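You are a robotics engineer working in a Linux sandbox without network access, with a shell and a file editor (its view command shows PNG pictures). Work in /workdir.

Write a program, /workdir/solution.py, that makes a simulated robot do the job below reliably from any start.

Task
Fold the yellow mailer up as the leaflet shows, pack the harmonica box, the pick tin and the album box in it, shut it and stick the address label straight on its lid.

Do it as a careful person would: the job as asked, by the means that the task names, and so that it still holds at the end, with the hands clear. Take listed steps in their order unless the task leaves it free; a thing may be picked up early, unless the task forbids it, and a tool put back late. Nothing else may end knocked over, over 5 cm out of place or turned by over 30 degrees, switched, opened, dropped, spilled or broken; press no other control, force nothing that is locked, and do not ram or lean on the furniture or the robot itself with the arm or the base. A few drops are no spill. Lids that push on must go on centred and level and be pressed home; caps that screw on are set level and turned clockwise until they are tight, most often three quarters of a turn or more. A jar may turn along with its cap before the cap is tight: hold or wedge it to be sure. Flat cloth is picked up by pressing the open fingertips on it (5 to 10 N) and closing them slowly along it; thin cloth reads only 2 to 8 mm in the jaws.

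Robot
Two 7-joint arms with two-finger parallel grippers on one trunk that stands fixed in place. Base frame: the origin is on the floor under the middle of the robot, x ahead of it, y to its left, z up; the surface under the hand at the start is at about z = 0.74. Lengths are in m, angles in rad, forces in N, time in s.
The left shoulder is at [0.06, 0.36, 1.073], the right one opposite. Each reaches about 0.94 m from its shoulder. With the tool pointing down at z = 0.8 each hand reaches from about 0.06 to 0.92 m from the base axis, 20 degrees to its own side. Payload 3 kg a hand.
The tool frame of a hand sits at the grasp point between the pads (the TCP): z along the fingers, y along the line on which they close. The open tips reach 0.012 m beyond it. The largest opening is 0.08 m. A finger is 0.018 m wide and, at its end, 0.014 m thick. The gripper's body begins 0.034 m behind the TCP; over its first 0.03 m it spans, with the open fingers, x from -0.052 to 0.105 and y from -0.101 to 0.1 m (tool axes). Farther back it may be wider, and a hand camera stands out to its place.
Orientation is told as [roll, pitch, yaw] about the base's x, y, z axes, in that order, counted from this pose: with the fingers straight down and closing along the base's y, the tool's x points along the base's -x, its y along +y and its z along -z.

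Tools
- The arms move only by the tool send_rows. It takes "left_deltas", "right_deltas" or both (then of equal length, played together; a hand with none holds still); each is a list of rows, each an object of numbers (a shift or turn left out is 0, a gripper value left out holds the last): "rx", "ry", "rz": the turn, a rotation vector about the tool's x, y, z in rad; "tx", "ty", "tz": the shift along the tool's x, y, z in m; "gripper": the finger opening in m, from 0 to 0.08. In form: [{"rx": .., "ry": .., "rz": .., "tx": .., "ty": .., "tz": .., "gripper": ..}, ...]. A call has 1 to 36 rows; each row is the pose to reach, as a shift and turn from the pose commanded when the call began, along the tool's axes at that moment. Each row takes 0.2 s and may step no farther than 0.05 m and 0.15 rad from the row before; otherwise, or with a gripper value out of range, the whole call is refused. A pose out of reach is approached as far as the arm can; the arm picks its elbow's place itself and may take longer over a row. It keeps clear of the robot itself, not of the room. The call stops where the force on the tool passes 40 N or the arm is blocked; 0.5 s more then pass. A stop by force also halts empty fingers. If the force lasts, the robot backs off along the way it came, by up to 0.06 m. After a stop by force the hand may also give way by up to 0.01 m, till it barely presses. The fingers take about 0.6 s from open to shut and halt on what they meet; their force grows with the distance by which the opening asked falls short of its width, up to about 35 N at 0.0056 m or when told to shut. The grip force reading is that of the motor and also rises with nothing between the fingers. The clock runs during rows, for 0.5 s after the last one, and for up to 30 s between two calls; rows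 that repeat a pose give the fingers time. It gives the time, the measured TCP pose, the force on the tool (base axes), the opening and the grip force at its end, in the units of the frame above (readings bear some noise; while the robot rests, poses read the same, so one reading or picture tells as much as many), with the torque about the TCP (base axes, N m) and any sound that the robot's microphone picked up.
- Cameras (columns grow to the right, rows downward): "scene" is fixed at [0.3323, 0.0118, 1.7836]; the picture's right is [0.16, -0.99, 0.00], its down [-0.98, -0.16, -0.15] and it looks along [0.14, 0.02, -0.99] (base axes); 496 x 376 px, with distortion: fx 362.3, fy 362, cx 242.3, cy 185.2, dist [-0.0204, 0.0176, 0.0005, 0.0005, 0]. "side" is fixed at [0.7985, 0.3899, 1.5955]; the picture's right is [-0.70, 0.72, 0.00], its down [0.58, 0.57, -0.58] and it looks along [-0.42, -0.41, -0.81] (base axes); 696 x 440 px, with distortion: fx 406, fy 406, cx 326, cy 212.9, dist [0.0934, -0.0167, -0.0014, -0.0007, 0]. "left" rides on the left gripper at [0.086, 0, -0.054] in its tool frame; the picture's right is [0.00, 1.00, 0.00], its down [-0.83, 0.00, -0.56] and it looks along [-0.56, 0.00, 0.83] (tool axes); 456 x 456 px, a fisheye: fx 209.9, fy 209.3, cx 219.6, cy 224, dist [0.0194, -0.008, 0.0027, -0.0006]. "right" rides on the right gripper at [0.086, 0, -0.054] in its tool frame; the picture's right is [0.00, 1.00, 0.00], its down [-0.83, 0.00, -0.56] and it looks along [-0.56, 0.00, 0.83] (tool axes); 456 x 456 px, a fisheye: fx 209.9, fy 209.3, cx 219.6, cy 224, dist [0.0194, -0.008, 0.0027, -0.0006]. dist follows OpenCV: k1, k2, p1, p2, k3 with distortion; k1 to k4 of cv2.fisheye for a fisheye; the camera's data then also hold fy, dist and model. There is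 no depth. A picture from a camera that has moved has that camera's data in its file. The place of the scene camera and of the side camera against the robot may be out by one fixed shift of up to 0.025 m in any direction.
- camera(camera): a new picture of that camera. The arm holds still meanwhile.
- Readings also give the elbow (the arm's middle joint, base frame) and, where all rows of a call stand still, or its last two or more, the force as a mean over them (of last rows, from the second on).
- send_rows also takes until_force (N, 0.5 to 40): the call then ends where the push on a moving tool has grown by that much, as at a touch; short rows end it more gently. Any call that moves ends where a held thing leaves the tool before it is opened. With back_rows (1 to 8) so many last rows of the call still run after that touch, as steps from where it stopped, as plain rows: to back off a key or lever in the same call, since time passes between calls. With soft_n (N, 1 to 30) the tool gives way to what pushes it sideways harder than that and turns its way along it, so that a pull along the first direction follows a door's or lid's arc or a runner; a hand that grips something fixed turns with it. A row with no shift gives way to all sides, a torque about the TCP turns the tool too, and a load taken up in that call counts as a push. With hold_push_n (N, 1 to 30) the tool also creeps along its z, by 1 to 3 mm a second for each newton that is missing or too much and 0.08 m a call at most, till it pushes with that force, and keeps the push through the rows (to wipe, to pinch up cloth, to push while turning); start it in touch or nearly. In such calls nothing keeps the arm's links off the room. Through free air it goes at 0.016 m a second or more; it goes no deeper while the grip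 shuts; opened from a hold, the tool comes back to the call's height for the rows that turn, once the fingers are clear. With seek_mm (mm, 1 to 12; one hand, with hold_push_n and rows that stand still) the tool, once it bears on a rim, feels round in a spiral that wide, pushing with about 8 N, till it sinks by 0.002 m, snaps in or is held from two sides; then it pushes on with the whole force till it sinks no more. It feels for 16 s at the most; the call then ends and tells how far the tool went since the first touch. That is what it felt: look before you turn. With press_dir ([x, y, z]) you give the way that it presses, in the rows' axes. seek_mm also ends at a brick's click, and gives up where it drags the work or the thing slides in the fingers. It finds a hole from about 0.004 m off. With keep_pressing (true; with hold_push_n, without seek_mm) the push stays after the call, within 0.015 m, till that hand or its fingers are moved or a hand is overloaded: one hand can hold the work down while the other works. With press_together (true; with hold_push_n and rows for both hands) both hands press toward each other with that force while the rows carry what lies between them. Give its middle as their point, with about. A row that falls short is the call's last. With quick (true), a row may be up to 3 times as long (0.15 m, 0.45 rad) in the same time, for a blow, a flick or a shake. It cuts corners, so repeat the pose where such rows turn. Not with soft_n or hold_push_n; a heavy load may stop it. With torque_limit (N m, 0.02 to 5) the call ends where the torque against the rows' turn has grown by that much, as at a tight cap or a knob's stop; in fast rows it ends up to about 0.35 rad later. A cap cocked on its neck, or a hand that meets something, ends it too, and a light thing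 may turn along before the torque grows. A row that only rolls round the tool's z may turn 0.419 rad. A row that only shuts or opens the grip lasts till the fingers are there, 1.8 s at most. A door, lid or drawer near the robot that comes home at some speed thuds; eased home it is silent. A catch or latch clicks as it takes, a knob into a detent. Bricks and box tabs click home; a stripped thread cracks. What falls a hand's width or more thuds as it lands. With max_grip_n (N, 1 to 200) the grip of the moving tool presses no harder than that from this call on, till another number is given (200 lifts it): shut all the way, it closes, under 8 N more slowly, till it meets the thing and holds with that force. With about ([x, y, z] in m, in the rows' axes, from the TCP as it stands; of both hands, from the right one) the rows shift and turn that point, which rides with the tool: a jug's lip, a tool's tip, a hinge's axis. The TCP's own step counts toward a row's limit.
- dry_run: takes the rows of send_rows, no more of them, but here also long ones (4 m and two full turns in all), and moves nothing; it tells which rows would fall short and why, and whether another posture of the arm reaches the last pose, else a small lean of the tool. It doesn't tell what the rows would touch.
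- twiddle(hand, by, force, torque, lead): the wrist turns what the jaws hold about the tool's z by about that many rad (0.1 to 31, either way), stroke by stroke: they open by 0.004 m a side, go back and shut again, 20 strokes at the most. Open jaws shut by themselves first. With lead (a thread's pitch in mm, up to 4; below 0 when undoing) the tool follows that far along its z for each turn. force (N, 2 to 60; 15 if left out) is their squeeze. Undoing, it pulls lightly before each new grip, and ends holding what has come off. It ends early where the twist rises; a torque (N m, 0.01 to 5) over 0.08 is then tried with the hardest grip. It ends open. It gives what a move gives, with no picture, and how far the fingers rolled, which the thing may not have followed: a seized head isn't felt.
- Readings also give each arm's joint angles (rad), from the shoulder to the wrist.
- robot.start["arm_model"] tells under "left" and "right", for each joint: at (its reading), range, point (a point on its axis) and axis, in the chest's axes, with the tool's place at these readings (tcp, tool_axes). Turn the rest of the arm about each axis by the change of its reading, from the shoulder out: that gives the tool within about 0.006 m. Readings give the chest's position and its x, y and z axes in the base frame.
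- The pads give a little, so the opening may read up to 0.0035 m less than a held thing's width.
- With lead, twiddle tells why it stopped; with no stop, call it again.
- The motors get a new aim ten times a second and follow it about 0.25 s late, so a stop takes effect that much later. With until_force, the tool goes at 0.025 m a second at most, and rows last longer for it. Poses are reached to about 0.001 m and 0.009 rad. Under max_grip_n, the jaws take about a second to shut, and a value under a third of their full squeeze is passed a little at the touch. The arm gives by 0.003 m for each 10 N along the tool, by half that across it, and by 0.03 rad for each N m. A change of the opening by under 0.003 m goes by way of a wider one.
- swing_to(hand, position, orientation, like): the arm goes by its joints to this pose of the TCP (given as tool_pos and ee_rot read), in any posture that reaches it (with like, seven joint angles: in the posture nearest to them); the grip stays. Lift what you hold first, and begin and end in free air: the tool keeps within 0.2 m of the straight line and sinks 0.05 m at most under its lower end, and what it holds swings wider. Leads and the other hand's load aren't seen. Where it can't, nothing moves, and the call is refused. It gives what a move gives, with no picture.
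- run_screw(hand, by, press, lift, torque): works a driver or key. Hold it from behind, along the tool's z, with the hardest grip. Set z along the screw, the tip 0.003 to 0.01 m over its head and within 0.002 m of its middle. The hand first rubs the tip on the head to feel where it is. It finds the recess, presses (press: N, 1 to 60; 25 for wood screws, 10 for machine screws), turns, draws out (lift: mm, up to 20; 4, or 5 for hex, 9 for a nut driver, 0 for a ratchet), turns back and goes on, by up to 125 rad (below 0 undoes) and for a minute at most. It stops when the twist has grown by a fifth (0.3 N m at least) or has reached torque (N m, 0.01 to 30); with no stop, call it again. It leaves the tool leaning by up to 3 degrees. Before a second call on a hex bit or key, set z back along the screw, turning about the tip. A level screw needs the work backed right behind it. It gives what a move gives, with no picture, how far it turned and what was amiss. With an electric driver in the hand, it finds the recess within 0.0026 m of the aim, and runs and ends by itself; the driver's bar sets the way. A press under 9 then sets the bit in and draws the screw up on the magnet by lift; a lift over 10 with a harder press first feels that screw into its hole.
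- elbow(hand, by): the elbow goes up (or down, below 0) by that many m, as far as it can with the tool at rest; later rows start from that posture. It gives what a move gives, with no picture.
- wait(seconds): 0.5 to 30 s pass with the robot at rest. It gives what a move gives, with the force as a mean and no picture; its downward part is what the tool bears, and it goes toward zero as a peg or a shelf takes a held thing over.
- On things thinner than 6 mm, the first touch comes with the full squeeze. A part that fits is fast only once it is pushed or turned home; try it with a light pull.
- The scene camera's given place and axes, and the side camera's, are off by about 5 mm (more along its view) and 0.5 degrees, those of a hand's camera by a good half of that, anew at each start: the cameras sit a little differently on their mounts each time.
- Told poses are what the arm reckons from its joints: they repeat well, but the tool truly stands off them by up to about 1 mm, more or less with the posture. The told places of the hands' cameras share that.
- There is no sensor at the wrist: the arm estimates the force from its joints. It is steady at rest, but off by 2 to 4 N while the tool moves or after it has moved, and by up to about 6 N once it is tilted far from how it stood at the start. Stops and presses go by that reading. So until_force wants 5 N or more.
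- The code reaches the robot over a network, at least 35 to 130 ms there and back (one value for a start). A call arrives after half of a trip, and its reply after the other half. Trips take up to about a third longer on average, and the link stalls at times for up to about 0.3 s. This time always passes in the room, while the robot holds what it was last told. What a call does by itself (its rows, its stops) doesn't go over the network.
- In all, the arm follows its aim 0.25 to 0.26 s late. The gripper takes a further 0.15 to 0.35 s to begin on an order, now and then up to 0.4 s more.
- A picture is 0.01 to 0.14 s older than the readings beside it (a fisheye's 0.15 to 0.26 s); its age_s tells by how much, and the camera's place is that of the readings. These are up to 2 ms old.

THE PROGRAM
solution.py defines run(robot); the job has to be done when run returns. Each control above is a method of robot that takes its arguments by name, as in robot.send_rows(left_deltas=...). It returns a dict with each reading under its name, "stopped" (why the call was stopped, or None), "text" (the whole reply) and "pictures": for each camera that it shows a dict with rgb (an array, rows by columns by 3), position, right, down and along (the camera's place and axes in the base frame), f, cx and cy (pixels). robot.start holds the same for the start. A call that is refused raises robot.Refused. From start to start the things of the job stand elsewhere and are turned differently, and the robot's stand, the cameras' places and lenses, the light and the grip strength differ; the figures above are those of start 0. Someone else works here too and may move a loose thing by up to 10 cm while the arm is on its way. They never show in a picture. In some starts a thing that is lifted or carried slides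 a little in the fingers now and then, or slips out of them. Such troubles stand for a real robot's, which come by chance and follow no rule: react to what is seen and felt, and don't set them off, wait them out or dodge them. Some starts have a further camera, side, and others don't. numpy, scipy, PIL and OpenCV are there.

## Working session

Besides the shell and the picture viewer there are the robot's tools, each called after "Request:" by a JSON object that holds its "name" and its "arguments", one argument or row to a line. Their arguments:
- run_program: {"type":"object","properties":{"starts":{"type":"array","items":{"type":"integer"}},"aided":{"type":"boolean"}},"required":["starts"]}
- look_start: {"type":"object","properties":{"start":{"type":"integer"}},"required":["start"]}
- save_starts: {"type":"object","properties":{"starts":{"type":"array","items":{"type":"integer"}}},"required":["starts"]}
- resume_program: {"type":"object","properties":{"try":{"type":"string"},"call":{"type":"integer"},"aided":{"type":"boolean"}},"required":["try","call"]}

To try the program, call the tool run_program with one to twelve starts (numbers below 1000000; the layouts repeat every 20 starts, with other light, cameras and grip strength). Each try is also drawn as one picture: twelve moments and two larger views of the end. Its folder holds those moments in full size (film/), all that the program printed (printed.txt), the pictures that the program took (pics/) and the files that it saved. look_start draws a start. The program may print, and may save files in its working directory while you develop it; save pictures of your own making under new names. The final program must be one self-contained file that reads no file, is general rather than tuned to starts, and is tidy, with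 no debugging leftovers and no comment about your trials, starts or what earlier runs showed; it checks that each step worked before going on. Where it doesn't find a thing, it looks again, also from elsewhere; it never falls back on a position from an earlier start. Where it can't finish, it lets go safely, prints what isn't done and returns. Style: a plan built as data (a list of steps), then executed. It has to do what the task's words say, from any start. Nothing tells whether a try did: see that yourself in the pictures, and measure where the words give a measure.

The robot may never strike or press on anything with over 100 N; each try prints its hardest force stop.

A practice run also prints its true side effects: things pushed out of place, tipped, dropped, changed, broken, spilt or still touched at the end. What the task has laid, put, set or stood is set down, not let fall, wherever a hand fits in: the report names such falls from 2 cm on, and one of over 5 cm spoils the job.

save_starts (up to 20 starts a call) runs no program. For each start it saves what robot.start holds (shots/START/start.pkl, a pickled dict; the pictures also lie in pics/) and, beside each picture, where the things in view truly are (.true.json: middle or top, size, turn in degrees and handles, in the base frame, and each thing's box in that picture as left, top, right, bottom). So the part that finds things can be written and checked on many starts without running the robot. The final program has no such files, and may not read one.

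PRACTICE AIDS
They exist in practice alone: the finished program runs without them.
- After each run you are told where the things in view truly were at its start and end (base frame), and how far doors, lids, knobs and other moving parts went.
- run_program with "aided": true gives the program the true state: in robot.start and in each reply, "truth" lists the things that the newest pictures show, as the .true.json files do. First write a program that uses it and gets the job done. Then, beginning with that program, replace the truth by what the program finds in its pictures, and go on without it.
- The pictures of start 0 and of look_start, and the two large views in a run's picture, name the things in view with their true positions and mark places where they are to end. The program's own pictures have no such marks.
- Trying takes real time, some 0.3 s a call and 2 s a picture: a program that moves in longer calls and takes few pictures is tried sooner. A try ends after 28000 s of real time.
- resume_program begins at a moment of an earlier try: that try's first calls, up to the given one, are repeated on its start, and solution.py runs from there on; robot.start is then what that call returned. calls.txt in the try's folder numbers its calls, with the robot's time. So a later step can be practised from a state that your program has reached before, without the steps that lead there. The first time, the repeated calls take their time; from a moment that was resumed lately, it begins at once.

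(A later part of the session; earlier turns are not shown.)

```bash
cd /workdir && cat p/1_geom.py p/3_arms.py
```

```text
"""Fold the yellow mailer, pack three things in it, shut it and stick the label on its lid.

Lengths are in mm and angles in degrees; heights count from the table top.
The mailer's frame sits under the middle of its base, with y toward the lid's hinge.
"""
import re
from collections import namedtuple
from contextlib import suppress
from functools import partial
from itertools import takewhile

import cv2
import numpy as np
from scipy.optimize import least_squares
from scipy.spatial.transform import Rotation

LEFT, RIGHT = HANDS = ("left", "right")
OTHER = {LEFT: RIGHT, RIGHT: LEFT}
SIDE = {LEFT: 1, RIGHT: -1}
TABLE = np.array([0.0, 0.0, 740.0])


class Setback(Exception):
    """A step did not go as it should."""


def need(condition, trouble):
    if not condition:
        raise Setback(trouble)


# ---------------------------------------------------------------- poses

Pose = namedtuple("Pose", "point axes opening", defaults=[None])
TCP, TIP = (0, 0, 0), (0, 0, 12)
FLIP_X, FLIP_Y = np.diag([-1.0, 1, 1]), np.diag([1.0, -1, 1])


def cos_sin(angle):
    return np.cos(np.radians(angle)), np.sin(np.radians(angle))


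def wrap(angle, period=360):
    return (angle + period / 2) % period - period / 2


def rx(angle):
    c, s = cos_sin(angle)
    return np.array([[1, 0, 0], [0, c, -s], [0, s, c]])


def ry(angle):
    c, s = cos_sin(angle)
    return np.array([[c, 0, s], [0, 1, 0], [-s, 0, c]])


def rz(angle):
    c, s = cos_sin(angle)
    return np.array([[c, -s, 0], [s, c, 0], [0, 0, 1]])


def down(azimuth):
    """Tool axes with the fingers straight down and the hand camera toward this azimuth."""
    return rz(azimuth) @ np.diag([1.0, -1, -1])


class Frame:
    """A level frame on the table. In a mirrored one, a motion serves the other side."""

    def __init__(self, x, y, yaw, mirrored=False):
        self.x, self.y, self.yaw, self.mirrored = x, y, yaw, mirrored
        self.origin = np.array([x, y, 0.0])
        self.axes = rz(yaw) @ FLIP_X if mirrored else rz(yaw)

    @classmethod
    def of(cls, state):
        return cls(state["x"], state["y"], state["yaw"])

    def mirror(self, mirrored=True):
        return Frame(self.x, self.y, self.yaw, mirrored)

    def world(self, points):
        return np.asarray(points, float) @ self.axes.T + self.origin

    def local(self, points):
        return (np.asarray(points, float) - self.origin) @ self.axes

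    def __call__(self, point, axes, at=TIP, opening=None):
        """The pose that puts the tool's point `at` on a point of this frame."""
        flip = FLIP_Y if self.mirrored else np.eye(3)
        return Pose(self.world(point - axes @ np.array(at, float)), self.axes @ axes @ flip, opening)

    def near(self, other, distance, angle, period=360):
        return np.linalg.norm(self.origin - other.origin) < distance and abs(wrap(self.yaw - other.yaw, period)) < angle

    def toward(self, goal, part, pivot=(0, 0, 0)):
        """The frame part of the way to goal, with the pivot on a straight line."""
        yaw = self.yaw + part * wrap(goal.yaw - self.yaw)
        point = (1 - part) * self.world(pivot) + part * goal.world(pivot)
        return Frame(*(point - rz(yaw) @ pivot)[:2], yaw, self.mirrored)


# ---------------------------------------------------------------- shapes

def rectangle(x0, x1, y0, y1):
    return [(x0, y0), (x1, y0), (x1, y1), (x0, y1)]


def symmetric(half):
    """An outline from its half at positive x."""
    return half + [(-x, y) for x, y in reversed(half)]


class Plate:
    """A convex plate that may fold on its parent; folds lists the edges that are creases."""

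    def __init__(self, corners, folds=(), parent=None, hinge=(0, 0), turn=None, step=7):
        self.corners, self.folds, self.parent, self.turn = corners, folds, parent, turn
        self.hinge = np.array([*hinge, 0.0])
        starts = np.c_[corners, np.zeros(len(corners))]
        runs = np.roll(starts, -1, 0) - starts
        lengths = np.linalg.norm(runs, axis=1)
        normals = np.cross(runs, [0, 0, 1]) / lengths[:, None]
        self.normals = normals * np.sign(normals[0] @ (starts[0] - starts.mean(0)))
        self.limits = (self.normals * starts).sum(1)
        counts = np.ceil(lengths / step).astype(int)
        edge = np.repeat(np.arange(len(corners)), counts)
        along = np.concatenate([(np.arange(n) + 0.5) / n for n in counts])
        self.rim = starts[edge] + along[:, None] * runs[edge]
        self.outward, self.creased = self.normals[edge], np.isin(edge, folds)


class Shape:
    """Hinged plates of one thickness. A state holds x, y, z, yaw and the plates' angles."""

    def __init__(self, plates, thickness, tint, solid=False):
        self.plates, self.half, self.tint, self.solid = plates, thickness / 2, tint, solid
        self.creased = np.concatenate([p.creased for p in plates.values()])

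    def placed(self, state):
        """The origin and axes of each plate's middle plane."""
        axes = rz(state["yaw"]) @ rx(state.get("pitch", 0)) @ ry(state.get("roll", 0))
        places = {None: (np.array([state["x"], state["y"], state.get("z", 0) + self.half]), axes)}
        for name, plate in self.plates.items():
            origin, axes = places[plate.parent]
            turned = axes @ plate.turn(state[name]) if state.get(name) else axes
            places[name] = origin + (axes - turned) @ plate.hinge, turned
        del places[None]
        return places

    def rims(self, state):
        return [self.plates[name].rim @ axes.T + origin for name, (origin, axes) in self.placed(state).items()]

    def first_hit(self, places, eye, points):
        """How far behind each point the ray from the eye first meets a plate."""
        rays = points - eye
        nearest = np.full(len(points), np.inf)
        for name, (origin, axes) in places.items():
            plate, start, run = self.plates[name], (eye - origin) @ axes, rays @ axes
            part = -start[2] / (run[:, 2] + 1e-9)
            inside = ((start + part[:, None] * run) @ plate.normals.T < plate.limits).all(1)
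            nearest = np.where(inside & (part > 0), np.minimum(nearest, part), nearest)
        return (nearest - 1) * np.linalg.norm(rays, axis=1)

    def edges(self, state, eye):
        """For each rim point: whether it shows, where exactly, which way is out, and whether card lies behind it."""
        places = self.placed(state)
        rim = np.vstack(self.rims(state))
        outward = np.vstack([p.outward @ places[n][1].T for n, p in self.plates.items()])
        face = np.vstack([np.tile(places[n][1][:, 2], (len(p.rim), 1)) for n, p in self.plates.items()])
        sight = (eye - rim) / np.linalg.norm(eye - rim, axis=1, keepdims=True)
        face *= np.sign((face * sight).sum(1, keepdims=True))
        facing, edgewise = (face * sight).sum(1, keepdims=True), (outward * sight).sum(1, keepdims=True)
        across = (facing * outward - edgewise * face) / np.hypot(facing, edgewise)
        if self.solid:
            return np.ones(len(rim), bool), -np.sign(edgewise) * face * self.half, across, np.zeros(len(rim), bool)
        offset = self.half * np.where(self.creased[:, None], across, face)
        bare = self.first_hit(places, eye, rim + offset - across) > -2
        behind = self.first_hit(places, eye, rim + offset + 4.5 * across)
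        outline = bare & (facing[:, 0] > 0.12) & np.isinf(behind)
        beside = self.first_hit(places, eye, rim - 6 * across)
        cut = (~self.creased & (edgewise[:, 0] > 0.6) & np.isfinite(behind + beside) & (behind > 12)
               & (self.first_hit(places, eye, rim + outward) > -2))
        return outline | cut, np.where(cut[:, None], self.half * across, offset), across, cut


def mailer_plates():
    plates = {
        "base": Plate(rectangle(-88, 88, -56.5, 56.5), range(4), None, (0, 56.5), lambda a: rx(-a)),
        "front": Plate(rectangle(-85, 85, -127.5, -56.5), (1, 2, 3), "base", (0, -56.5), lambda a: rx(-a)),
        "back": Plate(rectangle(-85, 85, 56.5, 127.5), range(4), "base", (0, 56.5), rx),
        "lid": Plate(rectangle(-77, 77, 127.5, 237), range(4), "back", (0, 127.5), rx),
        "flap": Plate(symmetric([(72, 237), (72, 287), (66, 297.5), (55, 301.5)]), [7], "lid", (0, 237), rx),
    }
    ear = [(85, 60), (137, 60), (137, 110.5), (112, 124), (85, 126)]
    wing = [(77, 130), (95, 134), (110, 143), (125, 157), (138.5, 176), (138.5, 209), (77, 230)]
    for side, sign in ((LEFT, -1), (RIGHT, 1)):
        for name, corners, folds, parent in (
                ("front ear", [(x, -y) for x, y in ear], [4], "front"),
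                ("back ear", ear, [4], "back"),
                ("outer", rectangle(88, 159.3, -58, 58), (1, 3), "base"),
                ("top", rectangle(159.3, 166.2, -54, 54), (1, 3), f"{side} outer"),
                ("inner", [(166.2, -54), (236, -52), (236, 52), (166.2, 54)], [3], f"{side} top"),
                ("wing", wing, [6], "lid")):
            corners = [(sign * x, y) for x, y in corners]
            plates[f"{side} {name}"] = Plate(corners, folds, parent, corners[0], lambda a, s=sign: ry(-s * a))
    return plates


def yellowness(rgb):
    return rgb @ np.float32([0, 1, -1.25])


def redness(rgb):
    """Nil on the table and on the card, in light and shade alike, and high on the things to pack."""
    return rgb @ np.float32([230, -352, 145]) / (rgb.sum(-1) + 45)


def whiteness(rgb):
    return rgb[..., 2]


Item = namedtuple("Item", "length width height colour")
ITEMS = {"pick tin": Item(57, 44, 16, "orange"),
         "album box": Item(85, 40, 16, "purple"),
         "harmonica box": Item(106, 32, 20, "red")}
MAILER = Shape(mailer_plates(), 3, yellowness)
LABEL = Shape({"label": Plate(rectangle(-31.5, 31.5, -44.7, 44.7), step=3)}, 0, whiteness, solid=True)
SHAPES = {name: Shape({name: Plate(rectangle(-l / 2, l / 2, -w / 2, w / 2), step=3)}, h, redness, solid=True)
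          for name, (l, w, h, _) in ITEMS.items()}
FEEDER_TOP = 75
FEEDER = rectangle(-60, 60, -20, 98)


# ---------------------------------------------------------------- moving

WORLD = Frame(0, 0, 0)
HIGH = 320
SHOULDER = {hand: np.array([60.0, 360 * SIDE[hand]]) for hand in HANDS}


def reach(hand, points):
    return np.linalg.norm(np.asarray(points)[..., :2] - SHOULDER[hand], axis=-1)


def bearing(hand, point):
    """How far the arm turns inward to reach a point."""
    x, y = point[:2] - SHOULDER[hand]
    return -SIDE[hand] * np.degrees(np.arctan2(y, x))


def within_reach(hand, point, least, most):
    """The nearest spot that lies so far from the shoulder."""
    radius = reach(hand, point)
    return SHOULDER[hand] + (point[:2] - SHOULDER[hand]) * np.clip(radius, least, most) / radius


def wrist_roll(hand, pose):
    """How far the wrist is rolled from the middle of its range."""
    azimuth = np.degrees(np.arctan2(pose.axes[1, 0], pose.axes[0, 0]))
    return wrap(azimuth - SIDE[hand] * (135 - bearing(hand, pose.point)))


def turn_between(a, b):
    return Rotation.from_matrix(a.axes.T @ b.axes).as_rotvec()


def blend(a, b, part):
    axes = a.axes @ Rotation.from_rotvec(part * turn_between(a, b)).as_matrix()
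    return Pose(a.point + part * (b.point - a.point), axes, a.opening + part * (b.opening - a.opening))


def shifted(pose, shift):
    return pose._replace(point=pose.point + shift)


def at_height(pose, height):
    return shifted(pose, (0, 0, height + TIP[2] - pose.point[2]))


def no_lower(pose, z):
    return shifted(pose, (0, 0, max(0, z - pose.point[2])))


def held_out(hand, pose, least):
    """The pose, moved where need be so that the arm is neither folded up nor at full stretch."""
    return pose._replace(point=np.r_[within_reach(hand, pose.point, least, 760), pose.point[2]])


class Arms:
    """Moves the hands along lists of poses, and keeps the newest readings."""

    def __init__(self, robot):
        self.robot, self.reading = robot, robot.wait(seconds=0.5)
        self.aim, self.clicks = {hand: self.pose(hand) for hand in HANDS}, 0
        self.table_corner = np.array([240, -270])

    def pose(self, hand):
        axes = Rotation.from_euler("xyz", self.reading[f"{hand}_ee_rot"]).as_matrix() @ down(180)
        return Pose(1000 * np.array(self.reading[f"{hand}_tool_pos"]) - TABLE, axes,
                    np.clip(1000 * self.reading[f"{hand}_gripper_width"], 0, 80))

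    def lag(self, hand):
        """How far what the hand presses on keeps it from its aim."""
        return self.pose(hand).point - self.aim[hand].point

    def course(self, paths, step, turn):
        """Rows of poses that take each hand through its path, in step with the other."""
        rows = [{hand: self.aim[hand] for hand in paths}]
        for k in range(max(map(len, paths.values()))):
            legs = {}
            for hand, path in paths.items():
                a, b = rows[-1][hand], path[min(k, len(path) - 1)]
                legs[hand] = a, b._replace(opening=a.opening if b.opening is None else b.opening)
            count = max(max(np.linalg.norm(b.point - a.point) / step, abs(b.opening - a.opening) / step,
                            np.degrees(np.linalg.norm(turn_between(a, b))) / turn, 1) for a, b in legs.values())
            rows += [{hand: blend(*leg, part) for hand, leg in legs.items()}
                     for part in np.linspace(0, 1, int(np.ceil(count)) + 1)[1:]]
        return rows[1:]

    def delta(self, hand, pose):
        aim = self.aim[hand]
        values = np.r_[(pose.point - aim.point) @ aim.axes / 1000, turn_between(aim, pose), pose.opening / 1000]
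        return dict(zip(("tx", "ty", "tz", "rx", "ry", "rz", "gripper"), map(float, values)))

    def play(self, rows, **options):
        while rows:
            batch = rows[:36]
            deltas = {f"{hand}_deltas": [self.delta(hand, row[hand]) for row in batch] for hand in batch[0]}
            self.reading = self.robot.send_rows(**deltas, **options)
            self.clicks += self.reading["text"].count("click")
            stopped = self.reading["stopped"] or ""
            last_row = re.search(r"row (\d+)", stopped)
            done = np.clip(int(last_row[1]), 1, len(batch)) if last_row else len(batch)
            self.aim.update(batch[done - 1])
            if stopped or "out of reach" in self.reading["text"]:
                short = max(np.linalg.norm(self.lag(hand)) for hand in batch[0])
                self.aim.update({hand: self.pose(hand)._replace(opening=self.aim[hand].opening) for hand in batch[0]})
                emptied = any(f"({hand} hand)" in stopped and self.pose(hand).opening < 1 for hand in HANDS)
                harmless = ("left the tool" in stopped and not emptied) if stopped else short < 5
                need(harmless, stopped or "a pose was out of reach")
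            rows = rows[done:]

    def move(self, paths, step=40, turn=8, hold=0, **options):
        """Follow the paths at so many mm and degrees a row, then hold still for some rows."""
        rows = self.course({hand: [path] if isinstance(path, Pose) else path for hand, path in paths.items()},
                           step, turn)
        self.play(rows + rows[-1:] * hold, **options)

    def overhang(self, pose):
        """How far the wrist is out toward the table's right side, where a lamp's shade is overhead."""
        ahead, left = (pose.point - 270 * pose.axes[:, 2])[:2] - self.table_corner
        return max(0, ahead - left - 280)

    def ceiling(self, pose):
        return HIGH + TIP[2] - min(self.overhang(pose), 110)

    def raised(self, pose):
        return shifted(at_height(pose, HIGH), np.array([-0.6, 0.4, 0]) * self.overhang(pose))

    def travel(self, goals, step=40):
        """Cross over to above the goals, as high as may be and rolling each wrist the way it can, and descend."""
        paths = {}
        for hand, goal in goals.items():
            start = self.aim[hand]
            over = no_lower(goal, min(start.point[2], self.ceiling(goal)))
            roll = wrist_roll(hand, over) - wrist_roll(hand, start)
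            paths[hand] = [Pose((start.point + over.point) / 2, rz(roll / 2) @ start.axes), over, goal]
        self.move(paths, step)

    def rise(self):
        """Lift the hands, keeping them from folding in toward the shoulders."""
        paths = {}
        for hand, aim in self.aim.items():
            if aim.point[2] < HIGH:
                eased = held_out(hand, shifted(aim, (0, 0, 30)), 330)
                paths[hand] = [eased, no_lower(eased, self.ceiling(eased)), self.raised(eased)]
        if paths:
            with suppress(Setback):
                self.move(paths)
            need(all(self.pose(hand).point[2] > HIGH - 100 for hand in paths), "a hand does not come up")

    def grip(self, hand, opening, hold=3, **options):
        """Set the jaws and give the opening that they come to."""
        self.play([{hand: self.aim[hand]._replace(opening=opening)}] * (1 + hold), **options)
        return self.pose(hand).opening

    def pinches_card(self, hand):
        return 1 < self.pose(hand).opening < 6

    def pinch_card(self, hand, name):
        self.grip(hand, 0)
        need(self.pinches_card(hand), f"the {name} is not in the jaws")

    def set_down(self, hand, lowest):
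        """Lower the hand till what it holds bears on something."""
        with suppress(Setback):
            self.move({hand: at_height(self.aim[hand], lowest)}, 2, until_force=7)

    def wait(self, seconds):
        self.reading = self.robot.wait(seconds=seconds)

    def swing(self, hand, pose, posture):
        """Go by the joints to a pose, in about this posture turned toward it."""
        like = np.array(posture) + np.radians([bearing(hand, pose.point)] + [0] * 6)
        self.reading = self.robot.swing_to(
            hand=hand, position=((pose.point + TABLE) / 1000).tolist(), like=like.tolist(),
            orientation=Rotation.from_matrix(pose.axes @ down(180)).as_euler("xyz").tolist())
        self.aim[hand] = (self.pose(hand) if self.reading["stopped"] else pose)._replace(opening=self.aim[hand].opening)
        need(not self.reading["stopped"], self.reading["stopped"])

    def stand(self, hand, x, y):
        """Go high over a spot, with the elbow up and the camera toward the robot. The arm draws in to swing aside."""
        goal = self.raised(WORLD((x, y, 0), down(180)))
        aside = {bearing(hand, pose.point) < -30 for pose in (self.aim[hand], goal)}
        for pose in [self.raised(WORLD((380, 360 * SIDE[hand], 0), down(180)))] * (len(aside) - 1) + [goal]:
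            if not np.allclose(pose.point, self.aim[hand].point):
                try:
                    self.swing(hand, pose, (0, -0.35, 0, 2.45, 0, 1.05, 0))
                except self.robot.Refused:
                    self.travel({hand: pose})
```

```bash
cd /workdir && cat p/4_room.py p/5_job.py p/8_label.py p/9_plan.py
```

```text
# ---------------------------------------------------------------- room to work

BLANK_MIDDLE = (0, 55, 0)
BLANK = [plate.corners for plate in MAILER.plates.values()]
NOTCHES = [rectangle(x - 22, x + 22, y - 22, y + 22) for x in (-155, 155) for y in (-80, 80)]
HAND = [rectangle(-35, 35, -112, 112), rectangle(-125, 125, -30, 30)]

# A station is a place of the mailer: where the arms like it, how far from there they still manage, its yaw,
# what must lie on the table, and the room that the mailer and the hands take up near the table.
Station = namedtuple("Station", "best limits yaw footing room")


def circle(x, y, radius):
    return np.transpose(cos_sin(np.arange(0, 360, 15))) * radius + (x, y)


STATIONS = {
    "walls": Station((460, 0), (430, 540, -150, 90), 180, rectangle(-100, 190, -150, 130),
                     [circle(0, 55, 260), rectangle(-125, 125, -270, 330)]),
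    "sides": Station((500, -30), (480, 560, -200, 90), -90, rectangle(-200, 200, -90, 90),
                     [circle(0, 0, 200), rectangle(-335, 335, -115, 140), rectangle(-375, 375, -50, 40),
                      rectangle(-40, 40, 0, 270)]),
    "lid": Station((470, -40), (430, 540, -200, 60), 180, rectangle(-110, 110, -90, 110),
                   [rectangle(-150, 150, -260, 270)]),
}


def clearance(mask):
    """A map of the distance to the nearest marked cell."""
    return cv2.distanceTransform(np.uint8(mask == 0), cv2.DIST_L2, 5).clip(0, 500) * CELL


def ground(outlines, frames, margin=0):
    """A map of the ground that outlines cover in any of the frames."""
    covered = np.zeros(MAP.shape[:2], np.uint8)
    for frame in frames:
        for outline in outlines:
            cells = (frame.world(np.c_[outline, np.zeros(len(outline))])[:, :2] - MAP_CORNER) / CELL
            cv2.fillPoly(covered, [np.round(cells[:, ::-1]).astype(np.int32)], 1)
    return clearance(covered) <= margin


def item_ground(items, margin):
    covers = [ground([SHAPES[name].plates[name].corners], [Frame.of(state)], margin) for name, state in items.items()]
    return np.any(covers + [np.zeros(MAP.shape[:2])], 0)


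def frames_between(start, goal, pivot=(0, 0, 0), count=8):
    return [start.toward(goal, part, pivot) for part in np.linspace(0, 1, count + 1)]


def find_obstacles(views, table, mailer, items, label):
    """A map of what stands on the table besides the mailer and the things to pack."""
    free = (from_above(views, "table", 0) > 0.15) | ground(BLANK, [Frame.of(mailer)], 12) | item_ground(items, 20)
    things = cv2.morphologyEx(cv2.erode(table, np.ones((7, 7))) * ~free, cv2.MORPH_OPEN, np.ones((7, 7)))
    return (things > 0) | ground([FEEDER, LABEL.plates["label"].corners], [Frame.of(label)], 5)


def place_station(station, table, obstacles):
    """The frame of a station that keeps clear of the obstacles and is easiest on the arms."""
    x, y = np.moveaxis(MAP, -1, 0)
    x0, x1, y0, y1 = station.limits
    effort = np.where((x >= x0) & (x <= x1) & (y >= y0) & (y <= y1), np.linalg.norm(MAP - station.best, axis=2), np.inf)
    crowding = np.clip(1 - clearance(obstacles) / 35, 0, 1) ** 2
    cost = (effort + 10 * correlate(crowding, stencil(station.room, station.yaw, 400))
            + 5 * correlate(1 - table, stencil([station.footing], station.yaw, 400)))
    return Frame(*MAP[np.unravel_index(np.argmin(cost), cost.shape)], station.yaw)


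def blank_route(start, goal):
    """The flat blank first slides to the station, where it has room to turn."""
    middle = goal.world(BLANK_MIDDLE) - start.axes @ BLANK_MIDDLE
    there = Frame(*middle[:2], start.yaw)
    return frames_between(start, there, count=4) + frames_between(there, goal, BLANK_MIDDLE, 24)[1:]


def work_ground(stations):
    """A map of the ground that the things to pack must keep off from the first station on."""
    walls, sides = stations["walls"], stations["sides"]
    return (ground(BLANK + [rectangle(-70, 70, -200, 0)], [walls], 15)
            | ground([rectangle(-238, 238, -58, 58), rectangle(-140, 140, -90, 90)], frames_between(walls, sides), 15)
            | ground([rectangle(-285, 285, -70, 135), rectangle(-195, 195, -175, 400)], [sides]))


def open_way(obstacles, point, margin):
    """A map of the spots from which a straight line to a point keeps clear of the obstacles."""
    cells = np.int32((np.linspace(MAP, point[:2], 16)[:-3] - MAP_CORNER) / CELL)
    return clearance(obstacles)[cells[..., 0], cells[..., 1]].min(0) > margin


def parking_place(name, table, taken, obstacles, others, station):
    """A frame where an item can wait, best to the station's right and in the right hand's reach."""
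    length, width = ITEMS[name][:2]
    body = [SHAPES[name].plates[name].corners]
    fingers = [rectangle(-14, 14, -width / 2 - 30, width / 2 + 30)]
    jaws = [rectangle(-14, 14, -52, 52)]
    occupied = item_ground(others, 6)
    barred = (cv2.erode(table, np.ones((7, 7))) == 0) | taken | occupied | ground(jaws, map(Frame.of, others.values()))
    effort = (np.linalg.norm(MAP - station.world((250, 0, 0))[:2], axis=2)
              + np.select([np.abs(reach(hand, MAP) - 525) < 235 for hand in (RIGHT, LEFT)], [0, 500], np.inf)
              + 1e4 * ~open_way(obstacles, station.world((-150, 0, 0)), length / 2 + 15))
    yaws = range(180, 360, 15)
    costs = [effort + 1e4 * sum(correlate(image, stencil(outlines, yaw, 140)) for image, outlines in
                                ((barred, body), (occupied, fingers), (obstacles, HAND))) for yaw in yaws]
    turn, row, column = np.unravel_index(np.argmin(costs), np.shape(costs))
    need(costs[turn][row, column] < 5e3, f"there is no room to put the {name} aside")
    return Frame(*MAP[row, column], yaws[turn])


# ---------------------------------------------------------------- what the robot knows

class Job:
    """The arms, and where the pictures last showed each thing."""

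    def __init__(self, robot):
        self.arms = Arms(robot)
        self.mounts = {hand: np.zeros(6) for hand in HANDS}
        self.mailer = self.label = self.table = self.obstacles = self.carried_to = None
        self.views, self.items, self.stations = [], {}, {}
        self.soft, self.latched, self.stowed = set(), set(), set()
        self.label_taken = self.label_pressed = False

    @property
    def box(self):
        return Frame.of(self.mailer)

    def fold(self, name):
        return self.mailer.get(name, 0)

    def view(self, hand):
        picture = self.arms.robot.camera(camera=hand)["pictures"][hand]
        return View(hand, picture, self.arms.pose(hand), self.mounts[hand])

    def stand_aside(self, hand):
        self.arms.stand(hand, 160, 630 * SIDE[hand])

    def stand_alone(self, hand, point):
        """Bring one hand high over a point, with the other out of its way."""
        self.stand_aside(OTHER[hand])
        self.arms.stand(hand, *within_reach(hand, point, 400, 500))

    def watch(self, x, y):
        """Look down on a spot with both hands."""
        self.arms.rise()
        spots = {hand: (np.clip(x - 50, 400, 600), y + 180 * SIDE[hand]) for hand in HANDS}
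        for hand in sorted(HANDS, key=lambda h: np.linalg.norm(self.arms.aim[h].point[:2] - spots[OTHER[h]])):
            self.arms.stand(hand, *spots[hand])
        self.arms.play([{hand: self.arms.aim[hand]._replace(opening=0) for hand in HANDS}] * 2)
        self.views = [self.view(hand) for hand in HANDS]
        return self.views

    def search(self, spot, find):
        """Look at a spot, and from around it if need be, till find(views) gives something."""
        views = []
        for shift in ((0, 0), (110, -120), (110, 120), (-60, 0)):
            views += self.watch(*(spot[:2] + np.array(shift)))
            found = find(views)
            if found:
                self.views = views
                return found
        return None

    def look(self, hoped):
        """Find the mailer again, where hoped gives the folds that have been worked on."""
        locked = {f"{side} {part}" for side in self.latched for part in ("outer", "top", "inner")} - set(hoped)
        self.soft -= locked
        before = {**self.mailer, **dict.fromkeys(locked, 90), "base": 0}
        place = self.carried_to or self.box
        guesses = [{**before, **hoped, "x": place.x, "y": place.y, "yaw": place.yaw}, before]
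        found = self.search(place.world((0, 30, 0)), lambda views: track_mailer(views, guesses, hoped, self.soft))
        need(found, "the mailer is not to be seen")
        self.mailer, self.carried_to = found, None
        self.soft |= set(hoped) - {"base"}

    def has_left(self, name):
        """Whether the last pictures show bare table or card where an item lay."""
        bare = from_above(self.views, "table", 10) + 0.5 * from_above(self.views, "yellow", 10) * (self.fold("front") < 10)
        return bare[item_ground({name: self.items[name]}, 0)].mean() > 0.4

    def find_again(self, name):
        """Find an item outside the mailer, in the last pictures or in more, and tell whether that worked."""
        table = self.table * ~ground([rectangle(-80, 80, -50, 50)] * len(self.latched), [self.box])
        find = partial(find_item, name=name, table=table)
        found = find(self.views) or self.search(Frame.of(self.items.get(name, self.mailer)).origin * (1, 0.5, 0), find)
        self.items.update({name: found} if found else {})
        return bool(found)


def survey(job):
    """Find everything, true up the hand cameras on the blank's outline, and lay out the stations."""
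    arms = job.arms
    blank = job.search(np.array([500, 0]), partial(find_blank, mounts=job.mounts))
    need(blank, "the mailer is not to be seen")
    views, middle = list(job.views), Frame.of(blank).world(BLANK_MIDDLE)
    job.stand_aside(RIGHT)
    for hand in HANDS:
        for x, y, azimuth in ((0, 70, 90), (70, 20, 0)):
            arms.move({hand: WORLD(middle + (x, y * SIDE[hand], 210), down(azimuth * SIDE[hand]))}, hold=2)
            views.append(job.view(hand))
        arms.rise()
        job.stand_aside(hand)
    job.mailer = find_blank(views, job.mounts)
    need(job.mailer, "the pictures of the blank disagree")
    job.views, job.table = views, find_table(views)
    arms.table_corner = MAP[job.table > 0].min(0)
    for name in ITEMS:
        need(job.find_again(name), f"the {name} is not to be seen")
    job.label = find_label(views) or job.search(np.array([550, 150]), find_label)
    need(job.label, "the label is not to be seen")
    job.obstacles = find_obstacles(views, job.table, job.mailer, job.items, job.label)
    job.stations = {name: place_station(station, job.table, job.obstacles) for name, station in STATIONS.items()}


def surveyed(job):
    return bool(job.stations)


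def at_station(job, name):
    return job.box.near(job.stations[name], 25, 8)



# ---------------------------------------------------------------- the label
# The label bends between its thirds. One third juts out from the feeder and serves as a tab.

THIRD, BITE = 29.7, 9
LID_TOP = 75
LABEL_PLACE = (22, 1, 0)


def on_tab(frame, root, lift, pitch, opening=0):
    """The lower pad under the tab's edge, with the tab lifted about its root and the fingers pitched down."""
    edge = root + rx(-lift) @ (0, -THIRD, 0)
    return frame(edge, rx(90 - pitch) @ down(0), (0, opening / 2, TIP[2] - BITE), opening)


def peel_label(job):
    """Look at the label from close by, lift its tab with one finger, pinch it and peel it off."""
    arms, pitch = job.arms, 45
    job.stand_alone(LEFT, Frame.of(job.label).origin)
    for _ in range(3):
        before = Frame.of(job.label)
        arms.travel({LEFT: before((0, 15, 170), down(-90))})
        arms.wait(0.5)
        found = find_label([job.view(LEFT)])
        job.label_taken = not found
        need(found, "the label is not on its feeder")
        job.label, label = found, Frame.of(found)
        if label.near(before, 15, 15):
            break
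    root = np.array([0, -THIRD / 2, FEEDER_TOP])
    under = on_tab(label, root, -14, pitch, 36)
    # Fingers that point away from the robot need the forearm rolled over and the elbow to one side.
    way = 1 if label.yaw + 90 + bearing(LEFT, label.origin) < -4 else -1
    arms.move({LEFT: at_height(arms.aim[LEFT], 240)})
    posture = (1.3 * way, 0.8, -1.2 * way, 2.4, 2.2 * way, 0.6, 1.2 * way - 1.55)
    arms.swing(LEFT, held_out(LEFT, at_height(under, 190), 440), posture)
    arms.move({LEFT: [shifted(under, label.axes @ (0, -18, height)) for height in (100, 40, 0)]}, 20)
    arms.move({LEFT: [under] + [on_tab(label, root, lift, pitch, opening)
                                for lift, opening in ((0, 34), (20, 24), (pitch, 8))]}, 3)
    arms.move({LEFT: on_tab(label, root, pitch, pitch)}, hold=5)
    job.label_taken = True
    peel = [(0, THIRD / 2, FEEDER_TOP) + rx(-angle) @ (0, -THIRD, 0) for angle in (15, 30, pitch)]
    arms.move({LEFT: [on_tab(label, spot, pitch, pitch) for spot in peel + [peel[-1] + (0, 5, 40)]]}, 4)
    lifted = at_height(arms.aim[LEFT], 200)
    clear = held_out(LEFT, at_height(lifted, 240), 560)
    arms.move({LEFT: [lifted, clear, clear._replace(axes=down(label.yaw - 90 * way))]}, 15)


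def label_near(views, frame, height, pitch=0):
    """The state of the label at about this height and turn, or None."""
    white = cv2.morphologyEx(from_above(views, "white", height), cv2.MORPH_CLOSE, np.ones((5, 5)))
    near = np.linalg.norm(MAP - frame.origin[:2], axis=2) < 45
    guesses = match_outline(white, LABEL, frame.yaw + np.arange(-40, 41, 8), near)
    return best_fit(views, LABEL, [{**guess, "z": height, "pitch": pitch} for guess in guesses])


def presser(frame, y, height):
    return frame((0, y, LID_TOP + height), rx(-55) @ down(-90), (-8, 0, 12), 0)


def lay_label(job):
    """Line the label up over the lid, lay its far end down, hold that with the other hand and let the tab go."""
    arms, pitch = job.arms, 32
    grip = place = Frame(*job.box.world(LABEL_PLACE)[:2], job.box.yaw)

    def holding_at(height, opening=0, back=0):
        return on_tab(grip, (0, -THIRD / 2, LID_TOP + height) + rx(-pitch) @ (0, -back, 0), pitch, pitch, opening)

    if not job.label_taken:
        peel_label(job)
    arms.stand(LEFT, *place.world((0, -100, 0))[:2])
    arms.stand(RIGHT, *place.world((0, 260, 0))[:2])
    arms.travel({LEFT: holding_at(50), RIGHT: presser(place, 75, 50)}, 20)
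    for _ in range(3):
        arms.wait(0.5)
        view = job.view(RIGHT)
        held = label_near([view], place, LID_TOP + 41, -pitch - 3)
        job.label_taken = bool(held)
        need(held, "the label does not show in the jaws")
        need(Frame.of(shift_onto_card([view], job.mailer)).near(job.box, 18, 6), "the mailer has moved")
        landing = Frame(*Frame.of(held).world((0, 6.5, 0))[:2], held["yaw"])
        if landing.near(place, 2.5, 1.5):
            break
        grip = Frame(*place.world(landing.local(grip.origin))[:2], grip.yaw + place.yaw - landing.yaw)
        arms.move({LEFT: holding_at(50)}, 5)
    arms.move({LEFT: holding_at(3)}, 4)
    arms.move({RIGHT: presser(place, THIRD, 8)}, 15)
    with suppress(Setback):
        arms.move({RIGHT: [presser(place, *spot) for spot in ((THIRD, -5), (THIRD, 5), (5, 5), (5, -5))]}, 1.5)
    arms.move({LEFT: [holding_at(3, 8)] * 4 + [holding_at(3, 8, 25)]}, 3)
    arms.move({LEFT: holding_at(40, 8, 120)})


def label_on_lid(job):
    return label_near(job.views, job.box, LID_TOP)


def press_label(job):
    """Press on each third of the label."""
    arms, found = job.arms, label_on_lid(job)
    need(found, "the label does not show on the lid")
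    place = Frame.of(found)
    arms.travel({RIGHT: presser(place, THIRD, 25)})
    for y in (THIRD, 0, -THIRD):
        arms.move({RIGHT: presser(place, y, 5)}, 10)
        arms.move({RIGHT: presser(place, y, -6.5 + y / 20)}, 1.2, hold=3)
        need(arms.lag(RIGHT)[2] > 1.5, "the fingers do not meet the label")
        arms.move({RIGHT: presser(place, y, 8)}, 5)
    job.label_pressed = True


def labelled(job):
    found = job.label_pressed and label_on_lid(job)
    return found and abs(wrap(found["yaw"] - job.box.yaw)) < 8


# ---------------------------------------------------------------- the plan

# A step is done when its folds rest between their least and most angles and its check holds.
# The steps that it needs are seen to before each try, since things may have been moved meanwhile.
Step = namedtuple("Step", "name act needs folds check", defaults=[(), {}, None])
Fold = namedtuple("Fold", "usual least most", defaults=[-180, 180])
TRIES = 8


def mailer_at(name):
    return Step(f"bring the mailer to where its {name} can be worked on", partial(bring_mailer, name=name),
                check=partial(at_station, name=name))


def room_for(name):
    return Step(f"make room to reach the {name}", partial(draw_mailer_away, name=name),
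                check=partial(hand_fits, name=name))


ROOM = Step("make room", clear_the_way, check=way_is_clear)
FOR_WALLS, FOR_SIDES, FOR_LID = [ROOM, mailer_at("walls")], [ROOM, mailer_at("sides")], [mailer_at("lid")]
FRONT_UP = Step("raise the front wall", raise_front_wall, FOR_WALLS, {"front": Fold(75, 58, 110)})

PLAN = [
    Step("find the things", survey, check=surveyed),
    FRONT_UP,
    Step("crease the back wall", break_back_crease, [FRONT_UP, *FOR_WALLS],
         {"base": Fold(0), "back": Fold(30, 16, 110), "front": Fold(68)}),
    Step("raise the back wall", raise_back_wall, FOR_WALLS,
         {"back": Fold(78, 66, 100), **dict.fromkeys(("lid", "flap", "left back ear", "right back ear"), Fold(0))}),
    Step("square the front wall", square_front_wall, FOR_WALLS,
         {"front": Fold(92, 85, 110), "left front ear": Fold(-26), "right front ear": Fold(-26)}),
    *[Step(f"fold in the {side} ears", partial(fold_ears, hand=side), FOR_SIDES,
           {"back": Fold(70), f"{side} front ear": Fold(94, 72, 115), f"{side} back ear": Fold(86, 72, 115)})
      for side in HANDS],
    *[Step(f"roll the {side} side wall", partial(roll_side, hand=side), FOR_SIDES,
           {"back": Fold(84), f"{side} outer": Fold(90, 82, 98), f"{side} top": Fold(90), f"{side} inner": Fold(90)},
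           lambda job, side=side: side in job.latched) for side in HANDS],
    *[Step(f"fold in the {side} wing", partial(fold_wing, hand=side), FOR_SIDES, {f"{side} wing": Fold(97, 85, 125)})
      for side in HANDS],
    Step("crease the lid and its flap", bend_lid_back, FOR_SIDES, {"lid": Fold(-48, -64, -35), "flap": Fold(52)}),
    *[Step(f"pack the {name}", partial(pack, name=name), [room_for(name)], check=partial(packed, name=name))
      for name in ITEMS],
    Step("raise the lid", raise_lid, FOR_LID, {"lid": Fold(-6, -20, 20)}),
    Step("shut the lid", shut_lid, FOR_LID, {"lid": Fold(92, 86, 100), "flap": Fold(88)}),
    Step("lay the label on the lid", lay_label, FOR_LID, check=label_on_lid),
    Step("press the label down", press_label, check=labelled),
]


def is_done(job, step):
    return (all(fold.least <= job.fold(name) <= fold.most for name, fold in step.folds.items())
            and (step.check is None or step.check(job)))


def let_go(job):
    """Set down what the hands hold, ease the jaws and back out; a hand that holds the card goes last."""
    arms = job.arms
    low = [hand for hand in HANDS if arms.aim[hand].point[2] < HIGH]
    for hand in sorted(low, key=arms.pinches_card):
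        with suppress(Setback, arms.robot.Refused):
            width = arms.pose(hand).opening
            if width > arms.aim[hand].opening + 25:
                arms.set_down(hand, 4)
            if width > arms.aim[hand].opening + 1:
                arms.grip(hand, min(80, max(30, width + 12)))
            arms.move({hand: shifted(arms.aim[hand], -60 * arms.aim[hand].axes[:, 2])}, 10, max_grip_n=200)


def attempt(job, name, act):
    """Act, and let go if that goes wrong."""
    try:
        act(job)
        return True
    except (Setback, job.arms.robot.Refused) as trouble:
        print(f"{name}: {trouble}")
        let_go(job)
        return False


def carry_out(job, step):
    """Try a step till the pictures show it done."""
    look = partial(Job.look, hoped={name: fold.usual for name, fold in step.folds.items()})
    for _ in range(TRIES):
        if is_done(job, step):
            return
        for needed in step.needs:
            carry_out(job, needed)
        attempt(job, step.name, step.act)
        need(not surveyed(job) or any(attempt(job, "look", look) for _ in range(2)), "the mailer is lost from sight")
    need(is_done(job, step), f"{TRIES} tries to {step.name} failed")


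def run(robot):
    job = Job(robot)
    for number, step in enumerate(PLAN):
        try:
            carry_out(job, step)
        except (Setback, robot.Refused) as trouble:
            let_go(job)
            print(f"Could not {step.name}: {trouble}")
            print("Not done: " + "; ".join(left.name for left in PLAN[number:]))
            return
    print("The mailer is folded, packed, shut and labelled.")
```

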